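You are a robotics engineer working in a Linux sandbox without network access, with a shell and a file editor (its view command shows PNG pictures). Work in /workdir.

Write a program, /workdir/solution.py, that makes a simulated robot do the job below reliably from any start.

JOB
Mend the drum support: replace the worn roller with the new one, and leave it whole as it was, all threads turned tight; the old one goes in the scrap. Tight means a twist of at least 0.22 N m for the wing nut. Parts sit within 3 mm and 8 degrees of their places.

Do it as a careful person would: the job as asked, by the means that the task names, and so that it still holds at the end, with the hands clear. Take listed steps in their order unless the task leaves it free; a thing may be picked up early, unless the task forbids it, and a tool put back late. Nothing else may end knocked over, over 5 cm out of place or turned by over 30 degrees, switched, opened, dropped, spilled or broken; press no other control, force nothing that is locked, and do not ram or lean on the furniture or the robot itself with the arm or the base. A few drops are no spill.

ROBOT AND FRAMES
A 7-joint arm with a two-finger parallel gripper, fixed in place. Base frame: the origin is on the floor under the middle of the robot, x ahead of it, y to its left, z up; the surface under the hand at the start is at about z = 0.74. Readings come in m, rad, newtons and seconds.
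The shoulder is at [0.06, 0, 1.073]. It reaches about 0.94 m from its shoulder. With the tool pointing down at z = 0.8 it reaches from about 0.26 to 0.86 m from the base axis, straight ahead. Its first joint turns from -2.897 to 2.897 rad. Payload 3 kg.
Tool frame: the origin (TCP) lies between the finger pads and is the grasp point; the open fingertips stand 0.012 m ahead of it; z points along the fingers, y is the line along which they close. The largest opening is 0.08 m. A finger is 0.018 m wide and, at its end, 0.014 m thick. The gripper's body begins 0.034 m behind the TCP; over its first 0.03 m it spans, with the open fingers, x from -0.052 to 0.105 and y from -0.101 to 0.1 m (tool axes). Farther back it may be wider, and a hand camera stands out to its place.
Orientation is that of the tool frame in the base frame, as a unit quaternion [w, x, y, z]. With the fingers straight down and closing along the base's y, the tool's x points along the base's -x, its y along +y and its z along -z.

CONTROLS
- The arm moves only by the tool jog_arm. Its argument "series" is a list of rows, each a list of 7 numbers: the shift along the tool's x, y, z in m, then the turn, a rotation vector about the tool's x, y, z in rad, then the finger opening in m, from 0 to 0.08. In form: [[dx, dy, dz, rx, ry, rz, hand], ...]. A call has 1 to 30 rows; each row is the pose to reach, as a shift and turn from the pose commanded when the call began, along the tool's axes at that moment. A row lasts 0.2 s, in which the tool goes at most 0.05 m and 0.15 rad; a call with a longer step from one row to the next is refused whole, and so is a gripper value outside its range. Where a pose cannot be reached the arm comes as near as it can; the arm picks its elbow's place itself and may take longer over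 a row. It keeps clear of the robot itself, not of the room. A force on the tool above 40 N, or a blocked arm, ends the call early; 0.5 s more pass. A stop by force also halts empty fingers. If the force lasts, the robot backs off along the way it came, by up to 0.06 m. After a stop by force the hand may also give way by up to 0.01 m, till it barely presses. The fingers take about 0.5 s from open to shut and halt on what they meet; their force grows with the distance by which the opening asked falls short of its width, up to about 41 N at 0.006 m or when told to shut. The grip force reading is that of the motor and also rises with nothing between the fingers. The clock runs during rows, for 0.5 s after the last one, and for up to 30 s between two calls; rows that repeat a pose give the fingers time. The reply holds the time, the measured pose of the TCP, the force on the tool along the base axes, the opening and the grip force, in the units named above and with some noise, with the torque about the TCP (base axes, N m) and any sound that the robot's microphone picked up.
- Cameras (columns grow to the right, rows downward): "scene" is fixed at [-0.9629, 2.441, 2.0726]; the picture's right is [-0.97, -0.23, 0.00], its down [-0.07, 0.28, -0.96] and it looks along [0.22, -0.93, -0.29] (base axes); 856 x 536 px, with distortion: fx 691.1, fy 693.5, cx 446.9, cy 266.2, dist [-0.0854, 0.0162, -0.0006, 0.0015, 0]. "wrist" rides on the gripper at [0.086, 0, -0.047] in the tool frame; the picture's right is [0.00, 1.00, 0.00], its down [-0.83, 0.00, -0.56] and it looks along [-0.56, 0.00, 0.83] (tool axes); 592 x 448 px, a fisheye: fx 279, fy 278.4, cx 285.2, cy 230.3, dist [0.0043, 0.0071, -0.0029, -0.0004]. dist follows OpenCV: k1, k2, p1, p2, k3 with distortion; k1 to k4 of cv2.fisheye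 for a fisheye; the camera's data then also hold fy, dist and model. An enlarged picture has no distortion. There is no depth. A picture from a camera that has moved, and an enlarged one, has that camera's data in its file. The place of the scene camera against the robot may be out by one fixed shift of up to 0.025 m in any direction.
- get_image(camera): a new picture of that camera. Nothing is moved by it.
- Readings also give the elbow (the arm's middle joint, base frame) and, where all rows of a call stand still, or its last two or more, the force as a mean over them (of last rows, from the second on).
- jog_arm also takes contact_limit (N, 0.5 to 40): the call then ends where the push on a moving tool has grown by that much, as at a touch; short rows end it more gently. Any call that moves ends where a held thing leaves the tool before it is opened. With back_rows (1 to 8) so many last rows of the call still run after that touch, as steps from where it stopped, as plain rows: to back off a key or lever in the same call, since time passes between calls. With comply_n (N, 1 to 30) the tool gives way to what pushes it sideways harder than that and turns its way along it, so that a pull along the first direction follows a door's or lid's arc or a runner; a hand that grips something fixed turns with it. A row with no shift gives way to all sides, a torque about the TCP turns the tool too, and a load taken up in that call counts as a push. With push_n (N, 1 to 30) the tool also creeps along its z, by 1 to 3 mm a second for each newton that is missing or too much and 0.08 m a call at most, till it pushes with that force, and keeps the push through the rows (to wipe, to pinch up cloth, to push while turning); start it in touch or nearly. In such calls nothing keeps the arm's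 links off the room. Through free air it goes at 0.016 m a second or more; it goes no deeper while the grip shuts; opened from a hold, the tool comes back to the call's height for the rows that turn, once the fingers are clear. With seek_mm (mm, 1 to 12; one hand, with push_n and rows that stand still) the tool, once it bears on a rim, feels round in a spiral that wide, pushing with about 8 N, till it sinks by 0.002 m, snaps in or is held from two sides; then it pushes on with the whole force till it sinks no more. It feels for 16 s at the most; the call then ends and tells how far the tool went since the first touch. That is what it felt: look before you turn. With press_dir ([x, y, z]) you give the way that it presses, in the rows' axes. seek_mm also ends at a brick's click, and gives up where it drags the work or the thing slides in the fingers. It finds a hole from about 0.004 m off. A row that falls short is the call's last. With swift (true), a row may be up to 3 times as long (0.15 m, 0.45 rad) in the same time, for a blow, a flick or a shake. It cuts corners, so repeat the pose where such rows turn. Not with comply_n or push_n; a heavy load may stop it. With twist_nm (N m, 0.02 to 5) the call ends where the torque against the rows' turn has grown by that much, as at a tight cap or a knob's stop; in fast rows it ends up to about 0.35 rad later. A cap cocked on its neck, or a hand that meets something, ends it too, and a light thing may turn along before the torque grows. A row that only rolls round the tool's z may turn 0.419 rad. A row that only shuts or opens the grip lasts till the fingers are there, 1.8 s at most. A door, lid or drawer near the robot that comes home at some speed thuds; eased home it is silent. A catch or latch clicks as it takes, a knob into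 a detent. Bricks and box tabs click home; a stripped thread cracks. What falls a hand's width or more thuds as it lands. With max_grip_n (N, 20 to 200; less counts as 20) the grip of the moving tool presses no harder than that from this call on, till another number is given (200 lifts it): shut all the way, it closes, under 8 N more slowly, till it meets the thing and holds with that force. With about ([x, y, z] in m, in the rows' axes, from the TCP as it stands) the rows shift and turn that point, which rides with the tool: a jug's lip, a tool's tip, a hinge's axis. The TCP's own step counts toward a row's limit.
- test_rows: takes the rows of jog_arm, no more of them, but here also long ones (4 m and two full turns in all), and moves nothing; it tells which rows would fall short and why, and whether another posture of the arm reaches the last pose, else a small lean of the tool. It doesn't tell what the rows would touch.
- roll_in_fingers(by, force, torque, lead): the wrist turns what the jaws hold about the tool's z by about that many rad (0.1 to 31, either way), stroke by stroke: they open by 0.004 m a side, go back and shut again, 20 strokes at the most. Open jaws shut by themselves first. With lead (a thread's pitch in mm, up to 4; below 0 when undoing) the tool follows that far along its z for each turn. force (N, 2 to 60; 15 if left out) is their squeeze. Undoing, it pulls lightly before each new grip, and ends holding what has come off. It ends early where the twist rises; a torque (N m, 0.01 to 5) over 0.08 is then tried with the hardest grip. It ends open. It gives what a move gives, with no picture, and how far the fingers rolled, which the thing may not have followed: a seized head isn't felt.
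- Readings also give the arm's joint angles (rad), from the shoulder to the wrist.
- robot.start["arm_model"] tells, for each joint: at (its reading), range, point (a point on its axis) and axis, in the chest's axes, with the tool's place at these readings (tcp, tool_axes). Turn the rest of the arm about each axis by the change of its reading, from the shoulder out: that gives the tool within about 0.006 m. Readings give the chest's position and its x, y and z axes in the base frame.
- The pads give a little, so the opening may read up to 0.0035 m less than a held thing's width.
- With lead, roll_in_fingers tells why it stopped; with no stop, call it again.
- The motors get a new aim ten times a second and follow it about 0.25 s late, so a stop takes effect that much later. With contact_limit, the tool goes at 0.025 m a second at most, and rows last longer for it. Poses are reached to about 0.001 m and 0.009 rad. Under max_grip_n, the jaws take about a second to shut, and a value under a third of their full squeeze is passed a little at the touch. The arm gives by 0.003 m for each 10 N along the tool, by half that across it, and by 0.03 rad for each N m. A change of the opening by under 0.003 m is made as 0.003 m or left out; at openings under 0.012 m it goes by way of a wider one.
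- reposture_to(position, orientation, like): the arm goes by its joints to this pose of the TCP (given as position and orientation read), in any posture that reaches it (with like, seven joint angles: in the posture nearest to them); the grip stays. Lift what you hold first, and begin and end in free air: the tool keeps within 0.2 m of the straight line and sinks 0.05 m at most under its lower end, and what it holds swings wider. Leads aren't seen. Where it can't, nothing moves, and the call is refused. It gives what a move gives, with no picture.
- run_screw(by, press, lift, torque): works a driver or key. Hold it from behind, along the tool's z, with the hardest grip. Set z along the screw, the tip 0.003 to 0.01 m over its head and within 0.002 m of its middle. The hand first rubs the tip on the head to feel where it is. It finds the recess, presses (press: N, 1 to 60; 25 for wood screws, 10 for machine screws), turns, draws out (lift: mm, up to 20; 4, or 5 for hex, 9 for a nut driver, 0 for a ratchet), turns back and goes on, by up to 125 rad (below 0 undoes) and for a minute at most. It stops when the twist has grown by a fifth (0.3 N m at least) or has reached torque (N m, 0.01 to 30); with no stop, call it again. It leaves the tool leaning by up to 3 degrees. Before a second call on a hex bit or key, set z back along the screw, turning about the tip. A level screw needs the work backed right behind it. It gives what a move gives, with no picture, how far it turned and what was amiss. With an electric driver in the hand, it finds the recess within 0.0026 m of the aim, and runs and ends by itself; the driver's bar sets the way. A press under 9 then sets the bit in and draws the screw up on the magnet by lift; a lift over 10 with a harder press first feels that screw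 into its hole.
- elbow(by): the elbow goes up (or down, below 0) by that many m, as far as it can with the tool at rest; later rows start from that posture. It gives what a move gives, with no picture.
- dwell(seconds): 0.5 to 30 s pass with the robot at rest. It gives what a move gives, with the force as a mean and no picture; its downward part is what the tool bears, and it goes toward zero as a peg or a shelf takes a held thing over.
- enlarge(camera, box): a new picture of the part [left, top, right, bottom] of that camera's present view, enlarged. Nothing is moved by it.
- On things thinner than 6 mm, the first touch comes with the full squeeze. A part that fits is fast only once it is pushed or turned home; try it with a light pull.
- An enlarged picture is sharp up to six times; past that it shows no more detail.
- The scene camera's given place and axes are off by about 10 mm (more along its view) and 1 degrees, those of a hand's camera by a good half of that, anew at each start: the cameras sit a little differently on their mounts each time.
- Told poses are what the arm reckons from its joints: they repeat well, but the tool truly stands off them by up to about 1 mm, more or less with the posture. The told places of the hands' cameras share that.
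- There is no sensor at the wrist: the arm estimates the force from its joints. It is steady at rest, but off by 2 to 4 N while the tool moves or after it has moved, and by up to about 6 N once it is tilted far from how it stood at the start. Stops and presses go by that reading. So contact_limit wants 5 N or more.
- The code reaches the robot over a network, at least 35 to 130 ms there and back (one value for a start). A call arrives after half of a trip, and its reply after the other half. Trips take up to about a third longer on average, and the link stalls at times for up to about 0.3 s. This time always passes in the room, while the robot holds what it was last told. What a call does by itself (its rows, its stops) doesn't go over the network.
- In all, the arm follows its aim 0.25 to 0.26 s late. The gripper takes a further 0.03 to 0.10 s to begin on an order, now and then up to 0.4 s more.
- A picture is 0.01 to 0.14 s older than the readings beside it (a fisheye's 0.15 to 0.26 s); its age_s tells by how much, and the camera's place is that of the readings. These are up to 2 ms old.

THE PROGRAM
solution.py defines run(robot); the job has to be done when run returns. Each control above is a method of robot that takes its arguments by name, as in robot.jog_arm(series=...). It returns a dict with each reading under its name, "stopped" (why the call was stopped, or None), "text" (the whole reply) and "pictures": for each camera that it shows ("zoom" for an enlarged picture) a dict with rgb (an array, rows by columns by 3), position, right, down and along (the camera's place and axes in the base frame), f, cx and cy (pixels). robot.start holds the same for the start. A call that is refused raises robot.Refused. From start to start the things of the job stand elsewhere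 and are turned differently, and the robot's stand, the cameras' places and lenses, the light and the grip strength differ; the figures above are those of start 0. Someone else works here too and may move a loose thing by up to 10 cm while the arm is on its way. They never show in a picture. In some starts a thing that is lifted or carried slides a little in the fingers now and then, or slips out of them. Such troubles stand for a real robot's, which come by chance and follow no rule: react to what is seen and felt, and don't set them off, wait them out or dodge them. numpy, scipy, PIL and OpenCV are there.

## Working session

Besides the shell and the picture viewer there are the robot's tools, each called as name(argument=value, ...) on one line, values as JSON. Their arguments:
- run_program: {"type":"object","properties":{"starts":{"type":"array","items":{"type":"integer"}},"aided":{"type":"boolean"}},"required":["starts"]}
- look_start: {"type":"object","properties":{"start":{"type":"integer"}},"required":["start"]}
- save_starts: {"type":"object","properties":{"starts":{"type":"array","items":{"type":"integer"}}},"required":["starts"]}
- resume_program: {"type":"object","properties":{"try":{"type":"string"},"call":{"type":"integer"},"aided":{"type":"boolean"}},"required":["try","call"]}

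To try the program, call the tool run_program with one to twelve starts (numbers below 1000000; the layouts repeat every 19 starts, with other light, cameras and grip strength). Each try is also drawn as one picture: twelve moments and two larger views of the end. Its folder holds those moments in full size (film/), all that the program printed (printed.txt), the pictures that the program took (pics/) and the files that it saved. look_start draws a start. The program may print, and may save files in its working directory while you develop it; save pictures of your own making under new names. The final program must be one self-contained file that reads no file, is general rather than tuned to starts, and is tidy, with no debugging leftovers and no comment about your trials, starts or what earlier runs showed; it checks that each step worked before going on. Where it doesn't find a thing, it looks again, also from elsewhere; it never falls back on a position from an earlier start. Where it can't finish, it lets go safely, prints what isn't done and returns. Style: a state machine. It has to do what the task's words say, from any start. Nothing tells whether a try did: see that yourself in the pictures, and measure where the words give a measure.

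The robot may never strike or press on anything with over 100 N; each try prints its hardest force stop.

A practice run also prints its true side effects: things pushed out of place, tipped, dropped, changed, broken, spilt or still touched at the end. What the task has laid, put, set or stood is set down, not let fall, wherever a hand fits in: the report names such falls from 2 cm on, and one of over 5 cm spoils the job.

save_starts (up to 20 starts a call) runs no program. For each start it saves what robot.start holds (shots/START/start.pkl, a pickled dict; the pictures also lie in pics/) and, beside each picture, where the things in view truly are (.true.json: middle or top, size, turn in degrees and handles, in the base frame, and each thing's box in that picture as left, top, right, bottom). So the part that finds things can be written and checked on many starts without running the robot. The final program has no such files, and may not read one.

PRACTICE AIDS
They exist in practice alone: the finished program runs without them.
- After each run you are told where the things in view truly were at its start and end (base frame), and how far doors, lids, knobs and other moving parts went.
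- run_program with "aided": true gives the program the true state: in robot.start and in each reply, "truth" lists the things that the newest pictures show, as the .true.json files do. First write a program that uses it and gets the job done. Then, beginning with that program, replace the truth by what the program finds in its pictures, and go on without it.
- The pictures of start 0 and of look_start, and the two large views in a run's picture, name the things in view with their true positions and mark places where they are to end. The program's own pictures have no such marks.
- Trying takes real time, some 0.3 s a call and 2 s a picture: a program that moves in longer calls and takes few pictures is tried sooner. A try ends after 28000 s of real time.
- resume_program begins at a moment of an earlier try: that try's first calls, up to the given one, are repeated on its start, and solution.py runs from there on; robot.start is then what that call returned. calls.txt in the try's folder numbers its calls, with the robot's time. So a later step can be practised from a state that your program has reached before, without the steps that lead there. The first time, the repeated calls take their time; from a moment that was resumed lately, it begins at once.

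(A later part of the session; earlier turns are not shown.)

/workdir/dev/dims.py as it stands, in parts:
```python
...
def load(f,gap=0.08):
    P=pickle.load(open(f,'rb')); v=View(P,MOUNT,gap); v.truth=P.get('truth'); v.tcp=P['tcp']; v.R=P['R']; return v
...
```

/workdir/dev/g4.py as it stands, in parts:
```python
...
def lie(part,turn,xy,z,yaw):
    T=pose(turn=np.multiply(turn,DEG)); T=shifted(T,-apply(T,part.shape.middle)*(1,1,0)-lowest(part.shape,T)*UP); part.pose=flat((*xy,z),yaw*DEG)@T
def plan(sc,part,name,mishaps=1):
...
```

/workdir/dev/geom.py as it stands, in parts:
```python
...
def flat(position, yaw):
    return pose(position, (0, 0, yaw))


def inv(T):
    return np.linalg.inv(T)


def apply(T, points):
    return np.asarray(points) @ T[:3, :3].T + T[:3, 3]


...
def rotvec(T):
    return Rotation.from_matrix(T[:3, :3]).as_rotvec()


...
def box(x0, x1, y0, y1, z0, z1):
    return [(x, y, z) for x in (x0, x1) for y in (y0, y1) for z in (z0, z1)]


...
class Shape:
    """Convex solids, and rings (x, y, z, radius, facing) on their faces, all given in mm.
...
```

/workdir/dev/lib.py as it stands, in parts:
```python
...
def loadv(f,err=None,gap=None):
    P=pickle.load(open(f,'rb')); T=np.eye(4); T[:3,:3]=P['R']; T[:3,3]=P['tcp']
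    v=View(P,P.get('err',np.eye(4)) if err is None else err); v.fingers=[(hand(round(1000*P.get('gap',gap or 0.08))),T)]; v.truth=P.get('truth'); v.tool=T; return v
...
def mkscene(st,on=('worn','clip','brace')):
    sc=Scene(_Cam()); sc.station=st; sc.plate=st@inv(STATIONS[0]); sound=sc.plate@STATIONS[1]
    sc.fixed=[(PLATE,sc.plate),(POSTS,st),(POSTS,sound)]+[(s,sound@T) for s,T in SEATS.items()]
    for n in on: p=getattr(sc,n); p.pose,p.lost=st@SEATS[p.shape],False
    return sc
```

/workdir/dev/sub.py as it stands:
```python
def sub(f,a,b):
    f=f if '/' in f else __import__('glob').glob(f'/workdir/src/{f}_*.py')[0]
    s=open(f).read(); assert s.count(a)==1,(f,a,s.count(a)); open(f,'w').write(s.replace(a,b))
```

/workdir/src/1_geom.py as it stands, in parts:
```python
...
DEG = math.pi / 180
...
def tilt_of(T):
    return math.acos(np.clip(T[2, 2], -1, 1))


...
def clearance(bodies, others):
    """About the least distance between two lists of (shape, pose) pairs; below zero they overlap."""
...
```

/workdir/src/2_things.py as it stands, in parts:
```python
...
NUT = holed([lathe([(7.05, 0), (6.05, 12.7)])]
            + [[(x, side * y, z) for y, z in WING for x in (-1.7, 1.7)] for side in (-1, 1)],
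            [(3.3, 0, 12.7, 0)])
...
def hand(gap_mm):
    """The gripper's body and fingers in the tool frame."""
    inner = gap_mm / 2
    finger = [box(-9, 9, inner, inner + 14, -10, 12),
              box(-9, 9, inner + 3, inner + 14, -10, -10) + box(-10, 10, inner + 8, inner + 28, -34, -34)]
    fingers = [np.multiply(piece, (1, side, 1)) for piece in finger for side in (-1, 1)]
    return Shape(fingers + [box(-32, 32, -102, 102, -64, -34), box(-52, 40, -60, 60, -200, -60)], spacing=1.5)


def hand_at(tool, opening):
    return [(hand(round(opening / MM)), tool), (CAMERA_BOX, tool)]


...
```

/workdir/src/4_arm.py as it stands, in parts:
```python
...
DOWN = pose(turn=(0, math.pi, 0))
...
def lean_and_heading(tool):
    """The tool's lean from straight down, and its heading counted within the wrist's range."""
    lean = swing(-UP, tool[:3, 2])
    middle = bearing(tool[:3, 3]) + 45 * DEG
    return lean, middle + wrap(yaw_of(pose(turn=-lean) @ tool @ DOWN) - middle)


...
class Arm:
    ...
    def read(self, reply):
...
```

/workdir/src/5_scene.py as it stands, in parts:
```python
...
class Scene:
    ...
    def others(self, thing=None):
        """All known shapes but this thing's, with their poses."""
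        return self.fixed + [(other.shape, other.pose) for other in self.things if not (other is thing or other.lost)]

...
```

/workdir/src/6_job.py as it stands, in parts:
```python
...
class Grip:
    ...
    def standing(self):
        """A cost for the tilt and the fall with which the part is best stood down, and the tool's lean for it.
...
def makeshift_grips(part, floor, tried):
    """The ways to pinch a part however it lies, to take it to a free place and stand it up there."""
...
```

```bash
cd /workdir; cat dev/sum.py; cat dev/shim.py; cat dev/inj_drop.py; tail -60 runs/033_start83/trace.txt
```

```text
#!/usr/bin/env python3
# dev/sum.py run [part]: what followed each mishap; false sightings are only counted
import sys,re
L=open(f'/workdir/runs/{sys.argv[1]}/trace.txt').read().split('\n'); want=sys.argv[2] if len(sys.argv)>2 else ''
on=False; out=[]; bad=[]; part=''; call=''
for l in L:
    m=re.match(r'([a-z_]+)_(\w+) call (\d+)',l)
    if m:
        part,call=m.group(2),m.group(3)
        if m.group(1)=='next_step': on=False
        if on and m.group(1) in('pick','next_step') and bad: out.append(f'   ({len(bad)} other, max {max(bad)})'); bad=[]
    if want not in part: continue
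    if 'INJECTED' in l: on=True; out.append(f'DROP {part} call {call} z{l.split()[-1]}'); bad=[]
    elif 'MISHAP' in l and 'INJECTED' not in prev: on=True; out.append(f' {l[7:]} @{call}')
    elif on and 'confirm' in l:
        m=re.search(r'confirm (\S+) .*?\[(.*?)\] yaw(\S+) tilt(\S+) e\[(.*?)\].*ttilt(\S+)',l)
        if m and (max(abs(float(x)) for x in m.group(5).split())<4 or float(m.group(1))>.6): out.append(f'  {m.group(1)} [{" ".join(m.group(2).split())}] y{m.group(3)} t{m.group(4)}/{m.group(6)} e{max(abs(float(x)) for x in m.group(5).split())}'+(f' after {len(bad)} max {max(bad)}' if bad else '')); bad=[]
        else: bad.append(float(l.split()[1]))
    elif on and l.startswith('  held'): out[-1]+=' |'+l[6:].replace('pitch','p').replace('level','l')
    prev=l
print('\n'.join(out))


# ================= development shim (not part of the final program) =================
import pickle, re, os
OPT = dict(DEVOPTS)
_LOG = open('trace.txt', 'w')
def _log(*a): print(*a, file=_LOG, flush=True)
_NAMES={'wing nut':(NUT,.012),'shaft brace':(BRACE,.005),'triangle clip':(CLIP,.004),'roller':(ROLLER,.012),'worn roller':(ROLLER,.012),'scrap tray':(TRAY,.014)}
class _Robot:
    def __init__(s, r): s.r=r; s.start=r.start; s.Refused=r.Refused; s.n=0; s.truth=r.start.get('truth') or []; s.k=0; s.tag=''; s.t=0; s.j3=0; s.j=0
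    def __getattr__(s, name):
        def f(**kw):
            rep=getattr(s.r,name)(**kw); s.n+=1; s.truth=rep.get('truth') or s.truth; s.t=rep.get('time_s',s.t)
            if rep.get('pictures'):
                P=list(rep['pictures'].values())[0]; s.k+=1; A=s.job.arm
                if OPT.get('save',1):
                    pickle.dump(dict(P,tcp=A.pose[:3,3],R=A.pose[:3,:3],gap=A.gap,truth=rep.get('truth'),err=s.job.camera.error),open(f'{s.k:03d}_{s.tag}.pkl','wb'))
                _log(f'      pic {s.k} call {s.n}')
            else:
                s.j=rep['joint angles']
                if abs(s.j[2])>OPT.get('j3',1.3) and abs(s.j[2])>s.j3+.15 or OPT.get('joints'): _log('  JOINTS',s.n,s.j,rep['position'],rep['elbow'])
                s.j3=max(abs(s.j[2]),s.j3-.02)
                opts={k:v for k,v in kw.items() if k not in('series','max_grip_n')}; heard=re.findall(r'heard[^\n]*',rep['text'])
                if opts or rep['stopped'] or heard or 'out of reach' in rep['text'] or OPT.get('all'):
                    _log(f"      #{s.n} t{s.t} {opts} p{rep['position']} F{rep['force']} T{rep['wrist_torque'][2]} gap{rep['finger_gap']} {(rep['stopped'] or '')[:50]} {heard} {'REACH' if 'out of reach' in rep['text'] else ''}")
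            return rep
        return f
def _err(R, thing, T):
    c=apply(T,thing.shape.middle+(np.array([.0005,0,0]) if thing.shape is CLIP else 0))
    L=[t for t in R.truth if t['name'] in _NAMES and _NAMES[t['name']][0] is thing.shape]
    s=f"{thing.name} {c.round(4)} yaw{yaw_of(T)/DEG:.0f} tilt{tilt_of(T)/DEG:.1f}"
    if L:
        t=min(L,key=lambda t:np.linalg.norm(c-t['centre'])); s+=f" e{((c-t['centre'])*1000).round(1)} dyaw{wrap(yaw_of(T)/DEG-t['yaw']-90,thing.rests[0][1]):.1f} ttilt{t['tilt']}"
    return s
def run(robot):
    R=_Robot(robot); job=Job(R); R.job=job; sc=job.scene
    def wrapm(obj,name,after=None,before=None):
        f=getattr(obj,name)
        def g(*a,**k):
            if before: before(*a)
            r=f(*a,**k)
            if after: after(r,*a)
            return r
        setattr(obj,name,g)
    for st in State:
        if st is not State.END:
            def before(st=st):
                R.tag=st.name.lower()+('_'+job.part.name.split()[0] if job.steps else ''); _log(f'{R.tag} call {R.n} t{R.t} p{job.arm.pose[:3,3].round(4)} gap{job.arm.gap} push{job.arm.push:.1f}')
            wrapm(job,st.name.lower(),before=before)
    wrapm(job,'recover',before=lambda m:_log('MISHAP',m))
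    wrapm(sc,'measure_station',lambda r:_log('  station',r,sc.station[:3,3].round(4),round(yaw_of(sc.station)/DEG,2),'cam',(sc.camera.error[:3,3]*1000).round(1),(rotvec(sc.camera.error)/DEG).round(2),[t['centre'] for t in R.truth if t['name']=='worn roller']))
    wrapm(sc,'confirm',lambda r,th,g:_log('  confirm',round(r[0],2),_err(R,th,r[1]) if r[1] is not None else ('NONE',g[:3,3].round(3))))
    wrapm(sc,'matches',lambda r,th,v,st,rad,*a:_log('    match',rad,[f'{q:.2f} '+_err(R,th,T) for q,T in r[:2]]))
    wrapm(sc,'look_round',before=lambda th,p,r,*a:_log('   round',p[:2].round(3),r))
    wrapm(job,'pick',lambda r:_log('  held',round(job.grip.width,4),job.grip.regular,'pitch',round(lean_and_heading(job.arm.aim)[0]@job.arm.aim[:3,1]/DEG),'level',round(job.grip.level_pitch/DEG),'gap',job.arm.gap))
    _w=globals()['warmth']
    def w(*a):
        r=_w(*a); R.q[-1:]=[R.q[-1]+1j*round(r,2)] if R.q else []; return r
    globals()['warmth']=w
    _ref=globals()['refine']
    def ref(*a,**k):
        T,q=_ref(*a,**k); R.q.append(round(float(q),2)); return T,q
    R.q=[]; globals()['refine']=ref
    for o,n in((sc,'confirm'),(sc,'matches'),(job,'see_grip'),(sc,'measure_station'),(sc,'find_support')):
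        def aft(r,*a):
            if R.q: _log('      q',sorted(R.q,key=lambda q:-q.real)[:6] if len(R.q)>18 else R.q); R.q=[]
        wrapm(o,n,aft)
    def g0(): R.g0=job.grip.tool.copy()
    def g1(r):
        d=inv(job.grip.tool)[:3,3]-inv(R.g0)[:3,3]
        _log('  grip',(d*1000).round(1),(rotvec(inv(job.grip.tool)@R.g0)/DEG).round(1),_err(R,job.part,job.arm.pose@inv(job.grip.tool)))
    wrapm(job,'see_grip',g1,g0)
    wrapm(job.arm,'resisting_twist',lambda r:_log('  twist',round(r,2),[t['yaw'] for t in R.truth if t['name']=='wing nut']))
    wrapm(job.arm,'untwist',lambda r:_log('  UNTWIST',R.j,job.arm.pose[:3,3].round(3)))
    if 'INJECT' in globals(): INJECT(job,R,wrapm)
    job.run()
    print('calls',R.n,'pics',R.k,'t',R.t)
def INJECT(job,R,wrapm):
    rng=np.random.default_rng(int(abs(R.start['position'][0])*1e4)+OPT.get('seed',0)); count={}; flag=[False]; N=OPT.get('drops',{})
    def before(tool):
        key=(job.part.name,job.goal)
        if job.grip.regular and count.get(key,0)<N.get(job.part.name.split()[0],0): flag[0]=key
    wrapm(job,'carry',before=before,after=lambda r,t:flag.__setitem__(0,False))
    real=R.__getattr__('jog_arm')
    def jog(**kw):
        rows=kw['series']
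        if flag[0] and math.hypot(*rows[-1][:2])>.06:
            count[flag[0]]=count.get(flag[0],0)+1; flag[0]=False; job.tried=[]; job.mishaps=0
            k=int(rng.integers(1,len(rows)-1)); rows=[r[:6]+[min(.08,job.arm.gap+.012) if i>=k else 0] for i,r in enumerate(rows[:k+2])]
            real(series=rows); rep=real(series=[[0]*7]); _log('INJECTED DROP at',rep['position']); return dict(rep,stopped='the held thing left the tool')
        return real(**kw)
    R.jog_arm=jog
MISHAP it has slipped out of the fingers
check_brace call 533 t876.8 p[0.5288 0.0567 0.7938] gap0.017 push-0.3
      pic 120 call 536
    match 0.015 []
      q [0.37, 0.25, 0.29, 0.29, 0.14]
      pic 121 call 538
    match 0.015 ['0.43 brace [0.519  0.0418 0.7416] yaw-1 tilt8.9 e[  2.    2.8 -11.4] dyaw-1.2 ttilt90']
      q [(0.43-0.02j), 0.36, 0.38, 0.31, 0.17]
      pic 122 call 540
    match 0.015 []
      q [0.39, 0.39, 0.38, 0.37, 0.37, 0.36]
  confirm 0.39 brace [0.518  0.0383 0.7486] yaw-0 tilt12.8 e[ 1.  -0.7 -4.4] dyaw-0.2 ttilt90
      pic 123 call 542
   round [0.504 0.038] 0.04950418164155428
      pic 124 call 545
    match 0.04950418164155428 ['0.76 brace [0.5145 0.0394 0.7654] yaw180 tilt88.9 e[-2.5  0.4 12.4] dyaw-0.3 ttilt90', '0.71 brace [0.5155 0.0391 0.7635] yaw-0 tilt89.3 e[-1.5  0.1 10.5] dyaw-0.1 ttilt90']
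      q [(0.76-0.01j), (0.71+0j), (0.63-0.05j), (0.6-0.01j), (0.6-0.01j), (0.55-0.01j)]
      pic 125 call 547
    match 0.015 ['0.76 brace [0.5116 0.0393 0.7645] yaw180 tilt89.1 e[-5.4  0.3 11.5] dyaw-0.2 ttilt90', '0.56 brace [0.5185 0.0393 0.7662] yaw180 tilt89.1 e[ 1.5  0.3 13.2] dyaw-0.2 ttilt90']
      q [(0.76-0.01j), (0.56-0.01j), 0.25, 0.3, 0.28]
      pic 126 call 550
    match 0.015 ['0.51 brace [0.5227 0.0327 0.7627] yaw-180 tilt86.5 e[ 5.7 -6.3  9.7] dyaw0.0 ttilt90']
      q [(0.51-0.03j), 0.43, 0.43, 0.42, 0.42, 0.42]
      pic 127 call 553
    match 0.015 ['0.43 brace [0.5282 0.0306 0.7668] yaw-179 tilt81.0 e[11.2 -8.4 13.8] dyaw1.2 ttilt90']
      q [0.43, 0.43, 0.43, 0.43, 0.43, 0.43]
  confirm 0.43 brace [0.5167 0.0391 0.7527] yaw180 tilt86.9 e[-0.3  0.1 -0.3] dyaw-0.3 ttilt90
      pic 128 call 556
    match 0.015 ['0.72 brace [0.5154 0.0393 0.7644] yaw-0 tilt89.7 e[-1.6  0.3 11.4] dyaw-0.0 ttilt90', '0.52 brace [0.5145 0.0289 0.7626] yaw-0 tilt84.3 e[ -2.5 -10.1   9.6] dyaw-0.1 ttilt90']
      q [(0.72-0.01j), (0.46-0.05j), (0.52-0.05j), 0.42, 0.22]
      pic 129 call 559
    match 0.015 ['0.65 brace [0.5189 0.0342 0.7614] yaw0 tilt92.9 e[ 1.9 -4.8  8.4] dyaw0.2 ttilt90']
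      q [0.56, 0.56, 0.28, 0.55, 0.56, 0.25, 0.55, 0.24, (0.65-0.02j), 0.31, 0.27, 0.28, 0.26]
      pic 130 call 561
  confirm 0.69 brace [0.5167 0.0391 0.7531] yaw-0 tilt88.8 e[-0.3  0.1  0.1] dyaw-0.1 ttilt90
      q [0.69, 0.69, 0.69, 0.69, 0.68, 0.63]
      pic 131 call 564
pick_brace call 564 t940.0 p[0.5177 0.0388 1.0728] gap0.017 push-3.1
      pic 132 call 567
    match 0.006 ['0.72 brace [0.5167 0.039  0.7531] yaw-0 tilt88.8 e[-0.3 -0.   0.1] dyaw-0.2 ttilt90']
      q [(0.72-0.01j)]
      #569 t951.3 {'contact_limit': 6} p[0.5487, 0.0491, 0.7553] F[0.3, 0.1, -1.5] T0.03 gap0.0391  [] 
MISHAP the fingers have not closed on it properly
check_brace call 571 t953.2 p[0.5487 0.0492 0.7552] gap0.0391 push-0.2
      pic 133 call 574
    match 0.015 ['0.78 brace [0.5062 0.0336 0.762 ] yaw-3 tilt89.5 e[-0.8  0.6  9. ] dyaw0.4 ttilt90', '0.43 brace [0.5057 0.0226 0.7544] yaw-3 tilt83.7 e[ -1.3 -10.4   1.4] dyaw0.4 ttilt90']
      q [(0.78-0.01j), 0.35, 0.36, (0.43-0.05j), 0.38]
      pic 134 call 576
  confirm 0.57 brace [0.5067 0.0334 0.7529] yaw-3 tilt88.8 e[-0.3  0.4 -0.1] dyaw0.3 ttilt90
      q [0.57, 0.57, 0.27, 0.57, 0.58, 0.23, 0.56, 0.57, 0.57, 0.27, 0.58, 0.57, 0.21, 0.58]
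pick_brace call 576 t961.1 p[0.5159 0.0452 0.8498] gap0.0391 push-0.7
      pic 135 call 579
    match 0.006 ['0.73 brace [0.5072 0.0332 0.7529] yaw-3 tilt88.8 e[ 0.2  0.2 -0.1] dyaw0.2 ttilt90']
      q [(0.73-0.01j)]
      #582 t973.7 {'contact_limit': 6} p[0.5079, 0.0336, 0.7571] F[3.5, 0.4, -0.7] T0.1 gap0.017  [] 
  held 0.0094 False pitch 0 level 0 gap 0.0029
lift_brace call 583 t974.7 p[0.5079 0.0336 0.7571] gap0.0029 push0.0
park_brace call 584 t976.7 p[0.5076 0.0336 0.7774] gap0.0029 push0.4
      #585 t980.6 {'contact_limit': 6} p[0.5083, 0.0336, 0.7571] F[0.3, 0.6, -0.2] T0.16 gap0.0029 stopped in row 16: the force on the tool changed b [] 
      #586 t981.7 {'contact_limit': 6} p[0.5084, 0.0336, 0.7571] F[0.3, 0.9, -0.4] T0.12 gap0.0029 stopped in row 3: the force on the tool changed by [] 
```

```bash
cd /workdir; tail -50 runs/033_start86/trace.txt; cat dev/lib.py dev/g4.py
```

```text
      q [0.16, 0.18, 0.14, 0.31, 0.23]
  confirm 0 ('NONE', array([ 0.518, -0.203,  0.74 ]))
      pic 112 call 545
   round [ 0.522 -0.189] 0.04950418164155428
      pic 113 call 548
    match 0.04950418164155428 ['0.74 brace [ 0.5076 -0.1729  0.7632] yaw-27 tilt91.9 e[-0.4  0.1 10.2] dyaw-0.1 ttilt90', '0.69 brace [ 0.5082 -0.1717  0.7627] yaw153 tilt81.8 e[0.2 1.3 9.7] dyaw-0.0 ttilt90']
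      q [(0.74-0.02j), (0.69-0.02j), (0.58-0.02j), (0.57-0.02j), (0.49-0.02j), (0.45-0.02j)]
      pic 114 call 551
    match 0.015 ['0.71 brace [ 0.5026 -0.1706  0.7637] yaw-27 tilt89.5 e[-5.4  2.4 10.7] dyaw-0.2 ttilt90', '0.47 brace [ 0.498  -0.1787  0.7622] yaw-27 tilt88.0 e[-10.   -5.7   9.2] dyaw-0.3 ttilt90']
      q [(0.71-0.02j), (0.47-0.06j), 0.3, 0.26, 0.26]
      pic 115 call 554
    match 0.015 ['0.55 brace [ 0.5043 -0.1788  0.7641] yaw-27 tilt90.9 e[-3.7 -5.8 11.1] dyaw-0.2 ttilt90']
      q [(0.55-0.06j), 0.41, 0.41, 0.41, 0.4, 0.4]
      pic 116 call 557
    match 0.015 ['0.50 brace [ 0.5076 -0.1667  0.7619] yaw-27 tilt85.7 e[-0.4  6.3  8.9] dyaw0.1 ttilt90', '0.43 brace [ 0.5085 -0.1754  0.7629] yaw-27 tilt91.2 e[ 0.5 -2.4  9.9] dyaw0.1 ttilt90']
      q [0.5, 0.5, 0.5, 0.5, 0.5, (0.5-0.04j)]
  confirm 0.5 brace [ 0.5077 -0.1729  0.7529] yaw-27 tilt87.9 e[-0.3  0.1 -0.1] dyaw-0.2 ttilt90
      pic 117 call 560
    match 0.015 ['0.77 brace [ 0.5031 -0.1699  0.7625] yaw153 tilt87.5 e[-4.9  3.1  9.5] dyaw0.0 ttilt90', '0.48 brace [ 0.4992 -0.1794  0.7603] yaw153 tilt91.3 e[-8.8 -6.4  7.3] dyaw-0.2 ttilt90']
      q [(0.77-0.02j), 0.4, (0.48-0.06j), 0.3]
      pic 118 call 563
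    match 0.015 ['0.62 brace [ 0.5079 -0.1766  0.7589] yaw153 tilt88.9 e[-0.1 -3.6  5.9] dyaw-0.1 ttilt90']
      q [(0.62-0.05j), 0.61, 0.61, 0.61, 0.6, 0.6]
      pic 119 call 566
  confirm 0.66 brace [ 0.5083 -0.1721  0.754 ] yaw153 tilt87.3 e[0.3 0.9 1. ] dyaw-0.2 ttilt90
      q [0.66, 0.66, 0.66, 0.66, 0.66, 0.66]
      pic 120 call 569
pick_brace call 569 t951.1 p[ 0.5178 -0.0755  1.0727] gap0.0179 push-1.8
      pic 121 call 572
    match 0.006 ['0.72 brace [ 0.5079 -0.172   0.754 ] yaw-27 tilt87.4 e[-0.1  1.   1. ] dyaw0.0 ttilt90']
      q [(0.72-0.02j)]
      #575 t964.4 {'contact_limit': 6} p[0.531, -0.1955, 0.756] F[-0.8, 0.1, 0.9] T0.14 gap0.0419  [] 
MISHAP the fingers have not closed on it properly
check_brace call 577 t967.0 p[ 0.5309 -0.1955  0.756 ] gap0.0416 push-0.7
      pic 122 call 581
    match 0.015 ['0.67 brace [ 0.4985 -0.1609  0.7612] yaw-25 tilt87.1 e[-0.5  1.1  8.2] dyaw-0.3 ttilt90', '0.47 brace [ 0.4936 -0.1694  0.7535] yaw-25 tilt89.2 e[-5.4 -7.4  0.5] dyaw-0.4 ttilt90']
      q [(0.67-0.01j), 0.41, (0.43-0.06j), (0.47-0.06j), 0.37]
      pic 123 call 583
  confirm 0.69 brace [ 0.4987 -0.1614  0.7529] yaw-25 tilt89.6 e[-0.3  0.6 -0.1] dyaw-0.3 ttilt90
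      q [0.69, 0.5, 0.28, 0.69, 0.69, 0.29, 0.69, 0.28]
pick_brace call 583 t976.3 p[ 0.5094 -0.1655  0.8499] gap0.0416 push-0.4
      pic 124 call 586
    match 0.006 []
      q [0.51]
      #588 t988.3 {'contact_limit': 6} p[0.498, -0.1617, 0.7569] F[-0.7, -0.6, 1.9] T0.12 gap0.0176  [] 
  held 0.0094 False pitch 0 level 0 gap 0.0029
lift_brace call 589 t989.3 p[ 0.4981 -0.1617  0.7568] gap0.0029 push1.0
park_brace call 590 t991.4 p[ 0.4978 -0.1617  0.7773] gap0.0029 push-1.5
      #591 t995.2 {'contact_limit': 6} p[0.4988, -0.1616, 0.7565] F[-0.6, 0.6, 2.6] T0.06 gap0.0029 stopped in row 16: the force on the tool changed b [] 
      #592 t996.6 {'contact_limit': 6} p[0.4985, -0.1615, 0.7564] F[1.2, -0.7, 0.9] T-0.02 gap0.0029 stopped in row 3: the force on the tool changed by [] 
import pickle,glob,json,time,sys,os,re
for _f in sorted(glob.glob('/workdir/src/[1-9]_*.py')): exec(compile(open(_f).read(),_f,'exec'))
def loadv(f,err=None,gap=None):
    P=pickle.load(open(f,'rb')); T=np.eye(4); T[:3,:3]=P['R']; T[:3,3]=P['tcp']
    v=View(P,P.get('err',np.eye(4)) if err is None else err); v.fingers=[(hand(round(1000*P.get('gap',gap or 0.08))),T)]; v.truth=P.get('truth'); v.tool=T; return v
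def truestation(v):
    w=[t for t in v.truth if t['name']=='worn roller'][0]
    return flat([*w['centre'][:2],.74],math.radians(w['yaw']+90))
NAMES={'wing nut':(NUT,.012),'shaft brace':(BRACE,.005),'triangle clip':(CLIP,.004),'roller':(ROLLER,.012),'worn roller':(ROLLER,.012),'scrap tray':(TRAY,.014)}
def truepose(t):
    k,h=NAMES[t['name']]; T=flat([*t['centre'][:2],t['centre'][2]-h],math.radians(t['yaw']+90))
    if k is CLIP: T=T@pose((-.003,0,0))
    return k,T
def draw(v,targets,others=(),zoom=1,col=(0,255,255)):
    im=cv2.resize(v.rgb[...,::-1],None,fx=zoom,fy=zoom,interpolation=cv2.INTER_CUBIC)
    for sh,T in targets:
        i=v.edges(sh,T,list(targets)+list(others))
        for p in v.project(apply(T,sh.points[i])):
            if abs(p).max()<5000: cv2.circle(im,(int(((p[0]+.5)*zoom-.5)*16),int(((p[1]+.5)*zoom-.5)*16)),12,col,-1,cv2.LINE_AA,4)
    return im
def mont(ims,cols,w=592,path='/tmp/m.png'):
    ims=[cv2.resize(i,(w,int(i.shape[0]*w/i.shape[1])),interpolation=cv2.INTER_AREA) for i in ims]; h=max(i.shape[0] for i in ims)
    ims=[np.pad(i,((0,h-i.shape[0]),(0,0),(0,0))) for i in ims]; ims+=[ims[0]*0]*(-len(ims)%cols)
    cv2.imwrite(path,np.vstack([np.hstack(ims[k:k+cols]) for k in range(0,len(ims),cols)]))
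class _Cam: pass
def mkscene(st,on=('worn','clip','brace')):
    sc=Scene(_Cam()); sc.station=st; sc.plate=st@inv(STATIONS[0]); sound=sc.plate@STATIONS[1]
    sc.fixed=[(PLATE,sc.plate),(POSTS,st),(POSTS,sound)]+[(s,sound@T) for s,T in SEATS.items()]
    for n in on: p=getattr(sc,n); p.pose,p.lost=st@SEATS[p.shape],False
    return sc
exec(open('/workdir/dev/lib.py').read())
FREE=type('T',(),{'room':lambda s,p:1,'overlap':lambda s,b:0})()
def lie(part,turn,xy,z,yaw):
    T=pose(turn=np.multiply(turn,DEG)); T=shifted(T,-apply(T,part.shape.middle)*(1,1,0)-lowest(part.shape,T)*UP); part.pose=flat((*xy,z),yaw*DEG)@T
def plan(sc,part,name,mishaps=1):
    sc.table=FREE; part.lost=False; part.seat=sc.station@SEATS[part.shape]; t=time.time()
    j=Job.__new__(Job); j.scene=sc; j.steps=[(part,State.PARK)]; j.tried=[]; j.mishaps=mishaps
    try: g=j.choose_grip(False)
    except GiveUp: print(name,'NONE',round(time.time()-t,1)); return
    T=part.pose@g.tool; lean,h=lean_and_heading(T); c,L=g.standing()
    s=f'{name}: {time.time()-t:.1f}s reg{g.regular} w{g.width*1e3:.1f} pitch{lean@T[:3,1]/DEG:.0f} turn{wrist_turn(T)/DEG:.0f} tip{(lowest(hand(0),T)-.74)*1e3:.1f} tcp{(g.tool[:3,3]*1e3).round()}'
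    print(s,f'SLIDE {(g.slide@sc.station[:3,:3]*1e3).round()}' if g.slide is not None else f'stand{c:.1f} lean{(rotvec(L)/DEG).round()} tilt{tilt_of(DOWN@L@inv(g.tool))/DEG:.0f}'); return g
```

```bash
cd /workdir; grep -n "station" runs/033_start83/trace.txt runs/033_start86/trace.txt; cat > dev/g5.py <<'E'
exec(open('/workdir/dev/g4.py').read())
for st,xy,yaw in ((flat((0.62,0.1,.74),0),(0.5167,0.0391),0),(flat((0.62,-0.1,.74),0),(0.508,-0.172),-27)):
    sc=mkscene(st,('worn','clip')); p=sc.brace
    lie(p,(89,0,0),xy,.74,yaw); g=plan(sc,p,'side')
    L=sorted(makeshift_grips(p,.74,[]),key=lambda o:o[0])
    seen=set()
    for c,T,g,_ in L:
        k=round(g.width*500)
        if k in seen: continue
        seen.add(k); s,le=g.standing(); lean,h=lean_and_heading(T)
        print(f'  c{c:.2f} stand{s:.2f} w{g.width*1e3:.1f} open{g.opening*1e3:.0f} pitch{lean@T[:3,1]/DEG:.0f} head{h/DEG-yaw:.0f} tcp{(g.tool[:3,3]*1e3).round()} lean{(rotvec(le)/DEG).round()} tilt{tilt_of(DOWN@le@inv(g.tool))/DEG:.0f}')
        if len(seen)>7: break
E
python3 dev/g5.py
```

```text
runs/033_start83/trace.txt:13:  station True [ 0.66   -0.03    0.7398] -0.02 cam [ 7.6 -2.5 -2.1] [ 0.65 -0.4  -0.3 ] [[0.66, -0.03, 0.764]]
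runs/033_start86/trace.txt:13:  station True [ 0.6597 -0.1793  0.7399] 0.15 cam [ 2.4 -2.8 -7.6] [-0.04  0.54  0.05] [[0.66, -0.18, 0.764]]
side: 2.3s regFalse w9.4 pitch-0 turn-5 tip8.5 tcp[0. 7. 5.] stand6.8 lean[18.  0.  0.] tilt71
  c7.35 stand6.81 w9.4 open17 pitch-0 head0 tcp[0. 7. 5.] lean[18.  0.  0.] tilt71
  c7.61 stand5.98 w17.7 open37 pitch20 head80 tcp[31.  2. -6.] lean[17. 43. -7.] tilt63
  c12.29 stand6.33 w16.4 open25 pitch35 head120 tcp[-33.   3.  -4.] lean[ 0. 55.  0.] tilt72
  c13.56 stand6.40 w11.1 open20 pitch-10 head170 tcp[-34.  13.   4.] lean[-17.  36.   6.] tilt68
  c14.42 stand6.95 w13.6 open23 pitch35 head20 tcp[32.  7.  4.] lean[17. 39. -6.] tilt74
  c15.95 stand7.89 w55.4 open63 pitch50 head50 tcp[0. 2. 9.] lean[17. 48. -8.] tilt82
  c16.08 stand7.49 w69.6 open78 pitch50 head120 tcp[2. 6. 6.] lean[-17.  51.   8.] tilt81
side: 2.0s regFalse w72.0 pitch50 turn-94 tip13.0 tcp[-0. 14. 20.] stand1.0 lean[  0. -28.   0.] tilt11
  c2.63 stand0.96 w72.0 open80 pitch50 head-90 tcp[-0. 14. 20.] lean[  0. -28.   0.] tilt11
  c7.35 stand6.81 w9.4 open17 pitch-0 head0 tcp[0. 7. 5.] lean[18.  0.  0.] tilt71
  c7.61 stand5.98 w17.7 open37 pitch20 head80 tcp[31.  2. -6.] lean[17. 43. -7.] tilt63
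  c12.29 stand6.33 w16.4 open25 pitch35 head60 tcp[33.  3. -4.] lean[ 0. 55.  0.] tilt72
  c13.56 stand6.40 w11.1 open20 pitch-10 head10 tcp[34. 13.  4.] lean[17. 36. -6.] tilt68
  c14.42 stand6.95 w13.6 open23 pitch35 head20 tcp[32.  7.  4.] lean[17. 39. -6.] tilt74
  c15.95 stand7.89 w55.4 open63 pitch50 head130 tcp[-0.  2.  9.] lean[-17.  48.   8.] tilt82
  c16.08 stand7.49 w69.6 open78 pitch50 head60 tcp[-2.  6.  6.] lean[17. 51. -8.] tilt81
```

```bash
cd /workdir; python3 dev/sum.py 033_start71; grep -n "stopped\|REACH" runs/033_start71/trace.txt | cut -c1-220 | head -70
```

```text
DROP brace call 171 z0.829]
  0.88 [0.5762 0.3738 0.7496] y-24 t156.2/156 e0.4 after 1 max 0.0 | 0.0274 False p -20 l 160 gap 0.0265
 it has slipped out of the fingers @203
  0.77 [0.5727 0.3883 0.745] y141 t177.7/156 e15.3 after 1 max 0.4 | 0.0262 False p 50 l -130 gap 0.0255
  0.84 [0.5819 0.2752 0.7448] y75 t0.5/0 e0.2 after 3 max 0.29
DROP clip call 300 z0.8287]
  0.84 [0.5039 0.3639 0.7433] y176 t1.0/0 e4.1 after 1 max 0.0
 it has slipped out of the fingers @337
  0.8 [0.6294 0.4458 0.7637] y44 t0.8/0 e0.4 | 0.058 True p -1 l 0 gap 0.057
  0.86 [0.3749 0.6993 0.7554] y43 t0.7/0 e0.6
  0.8 [0.3753 0.701 0.7536] y135 t0.1/0 e0.4
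DROP clip call 422 z0.8284]
  0.86 [0.575 0.329 0.748] y153 t22.5/22 e4.0 after 1 max 0.23 | 0.0368 False p 0 l -22 gap 0.035
  0.87 [0.4669 0.4296 0.7434] y108 t1.3/0 e4.6 | 0.032 True p 0 l 0 gap 0.0305
  0.88 [0.6264 0.4465 0.7798] y164 t0.7/0 e3.6
DROP brace call 518 z0.8293]
  0.84 [0.6001 0.3264 0.7445] y67 t0.5/0 e0.6 | 0.026 True p 0 l 0 gap 0.0255
DROP brace call 540 z0.8286]
  0.84 [0.6134 0.3711 0.7542] y-146 t13.1/13 e0.4 after 1 max 0.0 | 0.0262 False p 0 l 13 gap 0.0255
  0.87 [0.5895 0.3059 0.7446] y30 t0.3/0 e0.5 | 0.026 True p 0 l 0 gap 0.0255
  0.83 [0.6471 0.4625 0.7951] y-135 t0.7/0 e0.5
51:      #146 t204.7 {'contact_limit': 6} p[0.5311, 0.3671, 0.7578] F[0.6, 0.2, -1.0] T0.05 gap0.0118 stopped in row 11: the force on the tool changed b [] 
52:      #147 t206.0 {'contact_limit': 6} p[0.5309, 0.3665, 0.7578] F[1.8, 0.9, -1.1] T0.01 gap0.0118 stopped in row 3: the force on the tool changed by [] 
104:      #204 t298.1 {} p[0.5681, 0.4035, 0.7773] F[-1.1, -0.9, -0.7] T0.11 gap0.0 stopped in row 12: the held thing left the tool; t [] 
142:      #243 t385.5 {'contact_limit': 6} p[0.5842, 0.2853, 0.8128] F[1.2, -2.0, 2.3] T0.24 gap0.0255 stopped in row 12: the force on the tool changed b [] 
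143:      #244 t386.9 {'contact_limit': 6} p[0.584, 0.2852, 0.8127] F[0.6, -2.5, 1.2] T0.38 gap0.0255 stopped in row 4: the force on the tool changed by [] 
239:      #338 t548.1 {} p[0.6302, 0.445, 0.7977] F[1.0, -1.1, -0.7] T-0.03 gap0.0232 stopped in row 7: the held thing left the tool; th [] 
257:      #365 t589.0 {'contact_limit': 6} p[0.3745, 0.6992, 0.7693] F[0.5, -0.1, -0.1] T0.02 gap0.057 stopped in row 12: the force on the tool changed b [] 
258:      #366 t590.4 {'contact_limit': 6} p[0.3748, 0.699, 0.7693] F[0.0, -1.4, 0.3] T0.12 gap0.057 stopped in row 4: the force on the tool changed by [] 
291:      #399 t648.3 {'contact_limit': 6} p[0.6303, 0.4456, 0.7772] F[-1.8, -0.9, -1.8] T-0.04 gap0.057 stopped in row 17: the force on the tool changed b [] 
353:      #466 t749.7 {'contact_limit': 6} p[0.4695, 0.4296, 0.7548] F[-0.1, -1.8, -0.1] T0.14 gap0.035 stopped in row 11: the force on the tool changed b [] 
354:      #467 t751.0 {'contact_limit': 6} p[0.4696, 0.4292, 0.7548] F[-0.4, -1.7, 0.7] T0.18 gap0.035 stopped in row 4: the force on the tool changed by [] 
374:      #490 t786.2 {'contact_limit': 6} p[0.6266, 0.4444, 0.8047] F[-1.7, 1.0, 0.6] T0.04 gap0.0305 stopped in row 18: the force on the tool changed b [] 
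375:      #491 t787.5 {'contact_limit': 6} p[0.6267, 0.4445, 0.8047] F[-0.8, 0.2, -0.4] T0.08 gap0.0305 stopped in row 4: the force on the tool changed by [] 
376:      #492 t790.3 {'push_n': 10, 'seek_mm': 3} p[0.6275, 0.4461, 0.7921] F[-0.1, 1.6, 0.1] T0.01 gap0.0305 stopped in row 12: it sank and bears again, or is  [] 
456:      #580 t928.5 {'contact_limit': 6} p[0.5657, 0.2916, 0.7545] F[-1.3, 0.9, 1.5] T0.07 gap0.0255 stopped in row 11: the force on the tool changed b [] 
457:      #581 t929.7 {'contact_limit': 6} p[0.5657, 0.2916, 0.7545] F[-1.7, 1.3, 0.6] T0.06 gap0.0255 stopped in row 3: the force on the tool changed by [] 
477:      #602 t963.0 {'contact_limit': 6} p[0.6465, 0.4631, 0.8044] F[-0.8, -0.1, -0.2] T0.01 gap0.0255 stopped in row 17: the force on the tool changed b [] 
519:      #648 t1039.7 {'contact_limit': 6} p[0.5532, 0.3189, 0.7571] F[1.0, -1.1, 1.9] T0.22 gap0.0345 stopped in row 11: the force on the tool changed b [] 
520:      #649 t1040.9 {'contact_limit': 6} p[0.5532, 0.319, 0.7569] F[2.4, -1.3, 1.1] T0.3 gap0.0343 stopped in row 3: the force on the tool changed by [] 
541:      #675 t1080.7 {'contact_limit': 6} p[0.6303, 0.4452, 0.817] F[0.5, -0.2, 0.8] T0.0 gap0.0118 stopped in row 11: the force on the tool changed b [] 
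542:      #676 t1081.8 {'contact_limit': 6} p[0.6303, 0.4452, 0.817] F[0.4, -0.5, 1.0] T-0.01 gap0.0118 stopped in row 3: the force on the tool changed by [] 
556:      #754 t1214.1 {'twist_nm': 0.45} p[0.6295, 0.4452, 0.8138] F[0.6, 0.3, 1.0] T0.13 gap0.0112 stopped in row 3: the torque grew by the amount as [] 
```

```bash
cd /workdir; python3 - <<'E'
import pickle,glob
last=None
for f in sorted(glob.glob('runs/033_start71/*.pkl')):
    P=pickle.load(open(f,'rb'))
    L=[(t['centre'],t['yaw']) for t in (P['truth'] or []) if t['name']=='wing nut' and abs(t['centre'][0]-.517)<.02 and t['centre'][1]>.5]
    if L and L[0][1]!=last: print(f,L); last=L[0][1]
E
sed -n 228,262p runs/033_start71/trace.txt | cut -c1-250; grep -n -B8 -A3 "met something" runs/033_start86/trace.txt | cut -c1-250
```

```text
runs/033_start71/001_survey_wing.pkl [([0.516, 0.559, 0.805], -45.0)]
runs/033_start71/043_park_brace.pkl [([0.516, 0.559, 0.805], -33.0)]
check_worn call 326 t527.1 p[0.4706 0.4013 1.0717] gap0.052 push0.6
      pic 67 call 329
    match 0.015 ['0.91 worn roller [0.6296 0.4458 0.763 ] yaw45 tilt0.1 e[ 0.6 -0.2 -1. ] dyaw0.2 ttilt0']
      q [(0.91+0.16j)]
      pic 68 call 332
  confirm 0.9 worn roller [0.6294 0.4457 0.7634] yaw44 tilt0.4 e[ 0.4 -0.3 -0.6] dyaw-0.2 ttilt0
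      q [0.9, 0.28]
pick_worn call 332 t535.2 p[0.6256 0.4505 0.8497] gap0.052 push-0.6
      #336 t544.2 {'contact_limit': 6} p[0.6305, 0.4452, 0.7776] F[0.1, -0.9, 1.1] T0.06 gap0.078  [] 
  held 0.058 True pitch 0 level 0 gap 0.057
lift_worn call 337 t545.8 p[0.6301 0.4456 0.7777] gap0.057 push1.0
      #338 t548.1 {} p[0.6302, 0.445, 0.7977] F[1.0, -1.1, -0.7] T-0.03 gap0.0232 stopped in row 7: the held thing left the tool; th [] 
MISHAP it has slipped out of the fingers
check_worn call 339 t549.3 p[0.6299 0.4452 0.7978] gap0.0785 push0.4
      pic 69 call 343
    match 0.015 ['0.92 worn roller [0.6297 0.446  0.7631] yaw45 tilt0.1 e[ 0.7 -0.  -0.9] dyaw-0.1 ttilt0']
      q [(0.92+0.16j)]
      pic 70 call 346
  confirm 0.8 worn roller [0.6294 0.4458 0.7637] yaw44 tilt0.8 e[ 0.4 -0.2 -0.3] dyaw-0.2 ttilt0
      q [0.8, 0.27]
      pic 71 call 349
pick_worn call 349 t561.0 p[0.4708 0.4021 1.0734] gap0.0785 push-0.7
      #354 t570.0 {'contact_limit': 6} p[0.6294, 0.4456, 0.7773] F[-0.5, -1.1, -0.7] T-0.03 gap0.0785  [] 
  held 0.058 True pitch -1 level 0 gap 0.057
lift_worn call 355 t571.5 p[0.6294 0.4456 0.7772] gap0.057 push-0.5
scrap_worn call 356 t573.5 p[0.6297 0.4453 0.7974] gap0.057 push-1.8
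      pic 72 call 360
    match 0.12 ['0.55 scrap tray [0.3747 0.699  0.7539] yaw44 tilt0.1 e[-0.3 -1.  -0.1] dyaw-1.1 ttilt0']
      q [(0.55+0.45j), 0.34, 0.36, 0.2, 0.4]
      #365 t589.0 {'contact_limit': 6} p[0.3745, 0.6992, 0.7693] F[0.5, -0.1, -0.1] T0.02 gap0.057 stopped in row 12: the force on the tool changed b [] 
      #366 t590.4 {'contact_limit': 6} p[0.3748, 0.699, 0.7693] F[0.0, -1.4, 0.3] T0.12 gap0.057 stopped in row 4: the force on the tool changed by [] 
release_worn call 366 t590.4 p[0.3748 0.699  0.7693] gap0.057 push0.7
check_worn call 368 t592.5 p[0.3742 0.6989 0.7993] gap0.068 push-0.1
      pic 73 call 372
    match 0.015 ['0.91 worn roller [0.3751 0.6995 0.7548] yaw44 tilt0.1 e[ 0.1  0.5 -1.2] dyaw0.5 ttilt0']
218-      pic 56 call 328
219-    match 0.015 []
220-      q [0.42, 0.41, 0.4, 0.39, 0.39, 0.39]
221-      pic 57 call 330
222-    match 0.015 []
223-      q [0.36, 0.28, 0.29, 0.4, 0.33, 0.24, 0.22]
224-  confirm 0.42 clip [ 0.515  -0.2584  0.7451] yaw59 tilt6.5 e[ 4.  -5.4  1.1] dyaw59.8 ttilt0
225-INJECTED DROP at [0.5261, -0.239, 0.8974]
226:MISHAP the arm has met something
227-check_clip call 333 t516.2 p[ 0.5261 -0.239   0.8974] gap0.0518 push-3.3
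228-      pic 58 call 336
229-    match 0.015 []
```

```bash
cd /workdir; sed -n 98,146p runs/033_start71/trace.txt | cut -c1-250; sed -n 228,246p runs/033_start71/calls.txt | cut -c1-400
```

```text
      pic 33 call 200
    match 0.006 ['0.81 brace [0.5765 0.3735 0.7497] yaw-24 tilt156.3 e[ 0.5 -0.5 -0.3] dyaw-0.3 ttilt156']
      q [(0.81+0j)]
      #202 t294.2 {'contact_limit': 6} p[0.5676, 0.3778, 0.76] F[-2.2, 0.3, -1.4] T0.09 gap0.0355  [] 
  held 0.0274 False pitch -20 level 160 gap 0.0265
lift_brace call 203 t295.2 p[0.5676 0.3768 0.7602] gap0.0265 push1.3
      #204 t298.1 {} p[0.5681, 0.4035, 0.7773] F[-1.1, -0.9, -0.7] T0.11 gap0.0 stopped in row 12: the held thing left the tool; t [] 
MISHAP it has slipped out of the fingers
check_brace call 205 t299.1 p[0.568  0.4037 0.7773] gap0.035 push0.7
      pic 34 call 208
    match 0.015 ['0.47 brace [0.5717 0.3872 0.7509] yaw142 tilt8.8 e[-4.3 14.2  0.9] dyaw-14.0 ttilt156']
      q [(0.47-0.01j), 0.21, 0.26, 0.23, 0.17]
      pic 35 call 211
    match 0.015 ['0.53 brace [0.5711 0.3899 0.7449] yaw141 tilt5.7 e[-4.9 16.9 -5.1] dyaw-14.7 ttilt156']
      q [0.55, 0.55, 0.55, 0.55, 0.55, 0.55]
      pic 36 call 214
    match 0.015 ['0.50 brace [0.574  0.3882 0.7495] yaw142 tilt14.5 e[-2.  15.2 -0.5] dyaw-14.0 ttilt156']
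      q [0.28, 0.4, 0.44, 0.46, 0.44, 0.37, 0.29, 0.44, 0.46, 0.31, (0.5+0j), 0.22, 0.21, 0.18, 0.1]
  confirm 0.4 brace [0.5717 0.3889 0.745 ] yaw141 tilt0.2 e[-4.3 15.9 -5. ] dyaw-14.6 ttilt156
      pic 37 call 216
   round [0.609 0.382] 0.04950418164155428
      pic 38 call 219
    match 0.04950418164155428 ['0.92 brace [0.5726 0.3885 0.7451] yaw141 tilt174.6 e[-3.4 15.5 -4.9] dyaw-14.7 ttilt156', '0.87 brace [0.5724 0.3882 0.7458] yaw141 tilt177.9 e[-3.6 15.2 -4.2] dyaw-15.0 ttilt156']
      q [(0.92+0j), (0.87+0j), (0.87+0j), (0.7-0.01j), (0.65+0j), (0.64-0.01j)]
    match 0.05 ['0.47 brace [0.6241 0.4898 0.796 ] yaw117 tilt50.3 e[ 90.1 -86.2   1. ] dyaw72.5 ttilt0', '0.46 brace [0.6811 0.4507 0.7801] yaw129 tilt43.3 e[105.1  77.7  30.1] dyaw-26.9 ttilt156']
      q [(0.47-0.02j), (0.46-0.02j), (0.45-0.01j), 0.35, 0.34, 0.34]
      pic 39 call 222
    match 0.015 ['0.87 brace [0.5728 0.3884 0.7448] yaw141 tilt179.4 e[-3.2 15.4 -5.2] dyaw-14.5 ttilt156']
      q [(0.87-0.01j), 0.37]
      pic 40 call 225
  confirm 0.77 brace [0.5727 0.3883 0.745 ] yaw141 tilt177.7 e[-3.3 15.3 -5. ] dyaw-14.6 ttilt156
      q [0.77, 0.77]
      pic 41 call 228
pick_brace call 228 t355.9 p[0.4702 0.4026 1.0735] gap0.035 push-0.3
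      pic 42 call 231
    match 0.006 ['0.90 brace [0.5728 0.3882 0.7449] yaw-39 tilt177.7 e[-3.2 15.2 -5.1] dyaw-14.7 ttilt156']
      q [(0.9+0j)]
      #234 t369.6 {'contact_limit': 6} p[0.5425, 0.4118, 0.7553] F[-1.7, 0.3, -1.6] T0.14 gap0.035  [] 
  held 0.0262 False pitch 50 level -130 gap 0.0255
lift_brace call 235 t370.6 p[0.5429 0.4117 0.756 ] gap0.0255 push-1.6
park_brace call 236 t372.6 p[0.5424 0.412  0.7763] gap0.0255 push-0.8
      pic 43 call 240
      q [0.73, 0.53, 0.48]
  grip [-1.6 -0.2  0.6] [ 0.1 -1.  -0.2] brace [0.5894 0.3076 0.8045] yaw75 tilt75.2 e[ 0.4 -0.4 -0.5] dyaw-0.4 ttilt74
      #243 t385.5 {'contact_limit': 6} p[0.5842, 0.2853, 0.8128] F[1.2, -2.0, 2.3] T0.24 gap0.0255 stopped in row 12: the force on the tool changed b [] 
      #244 t386.9 {'contact_limit': 6} p[0.584, 0.2852, 0.8127] F[0.6, -2.5, 1.2] T0.38 gap0.0255 stopped in row 4: the force on the tool changed by [] 
release_brace call 244 t386.9 p[0.584  0.2852 0.8127] gap0.0255 push1.5
check_brace call 246 t389.2 p[0.584  0.2852 0.8425] gap0.0365 push0.0
      pic 44 call 249
228 356.5 s get_image
229 361.8 s jog_arm
230 362.8 s jog_arm
231 363.4 s enlarge
232 364.4 s jog_arm
233 365.2 s jog_arm
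234 369.6 s jog_arm
235 370.6 s jog_arm
236 372.6 s jog_arm
237 374.5 s jog_arm
238 379.1 s jog_arm
239 380.1 s jog_arm
240 380.6 s enlarge
241 381.7 s jog_arm
242 382.6 s jog_arm
243 385.5 s jog_arm
244 386.9 s jog_arm
245 388.1 s jog_arm
246 389.2 s jog_arm
```

```bash
cd /workdir; cat dev/sub.py; python3 - <<'E'
exec(open('dev/sub.py').read())
sub('2','''    return Shape(fingers + [box(-32, 32, -102, 102, -64, -34), box(-52, 40, -60, 60, -200, -60)], spacing=1.5)''',
'''    body = box(-32, 32, -102, 102, -105, -34) + box(-32, 32, -92, 92, -132, -132)
    return Shape(fingers + [body, box(-52, 40, -60, 60, -200, -60)], spacing=1.5)''')
E
python3 - <<'E'
exec(open('/workdir/dev/lib.py').read())
v=loadv('/workdir/runs/033_start71/042_pick_brace.pkl')
T=v.tool.copy(); T[:3,3]=[0.5425, 0.4118, 0.7553]
sc=mkscene(flat((0.629,0.446,.74),45*DEG),('worn','clip'))
for s,W in sc.others():
    print([k for k,x in globals().items() if x is s][0], round(clearance(hand_at(T,.035),[(s,W)])*1000,1) if clearance(hand_at(T,.035),[(s,W)])<1 else 'far')
    if s is NUT: p=apply(inv(T)@W,s.corners)*1000; print(p[np.argsort(abs(p[:,1]))[:6]].round())
E
```

```text
def sub(f,a,b):
    f=f if '/' in f else __import__('glob').glob(f'/workdir/src/{f}_*.py')[0]
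    s=open(f).read(); assert s.count(a)==1,(f,a,s.count(a)); open(f,'w').write(s.replace(a,b))
PLATE 1.6
POSTS 35.9
POSTS 6.0
ROLLER 9.9
CLIP 10.9
BRACE 3.3
NUT -5.2
[[ -49.  -92. -109.]
 [ -48.  -92. -107.]
 [ -50.  -93. -110.]
 [ -47.  -93. -106.]
 [ -51.  -93. -111.]
 [ -40.  -94. -117.]]
ROLLER 20.7
CLIP 27.6
```

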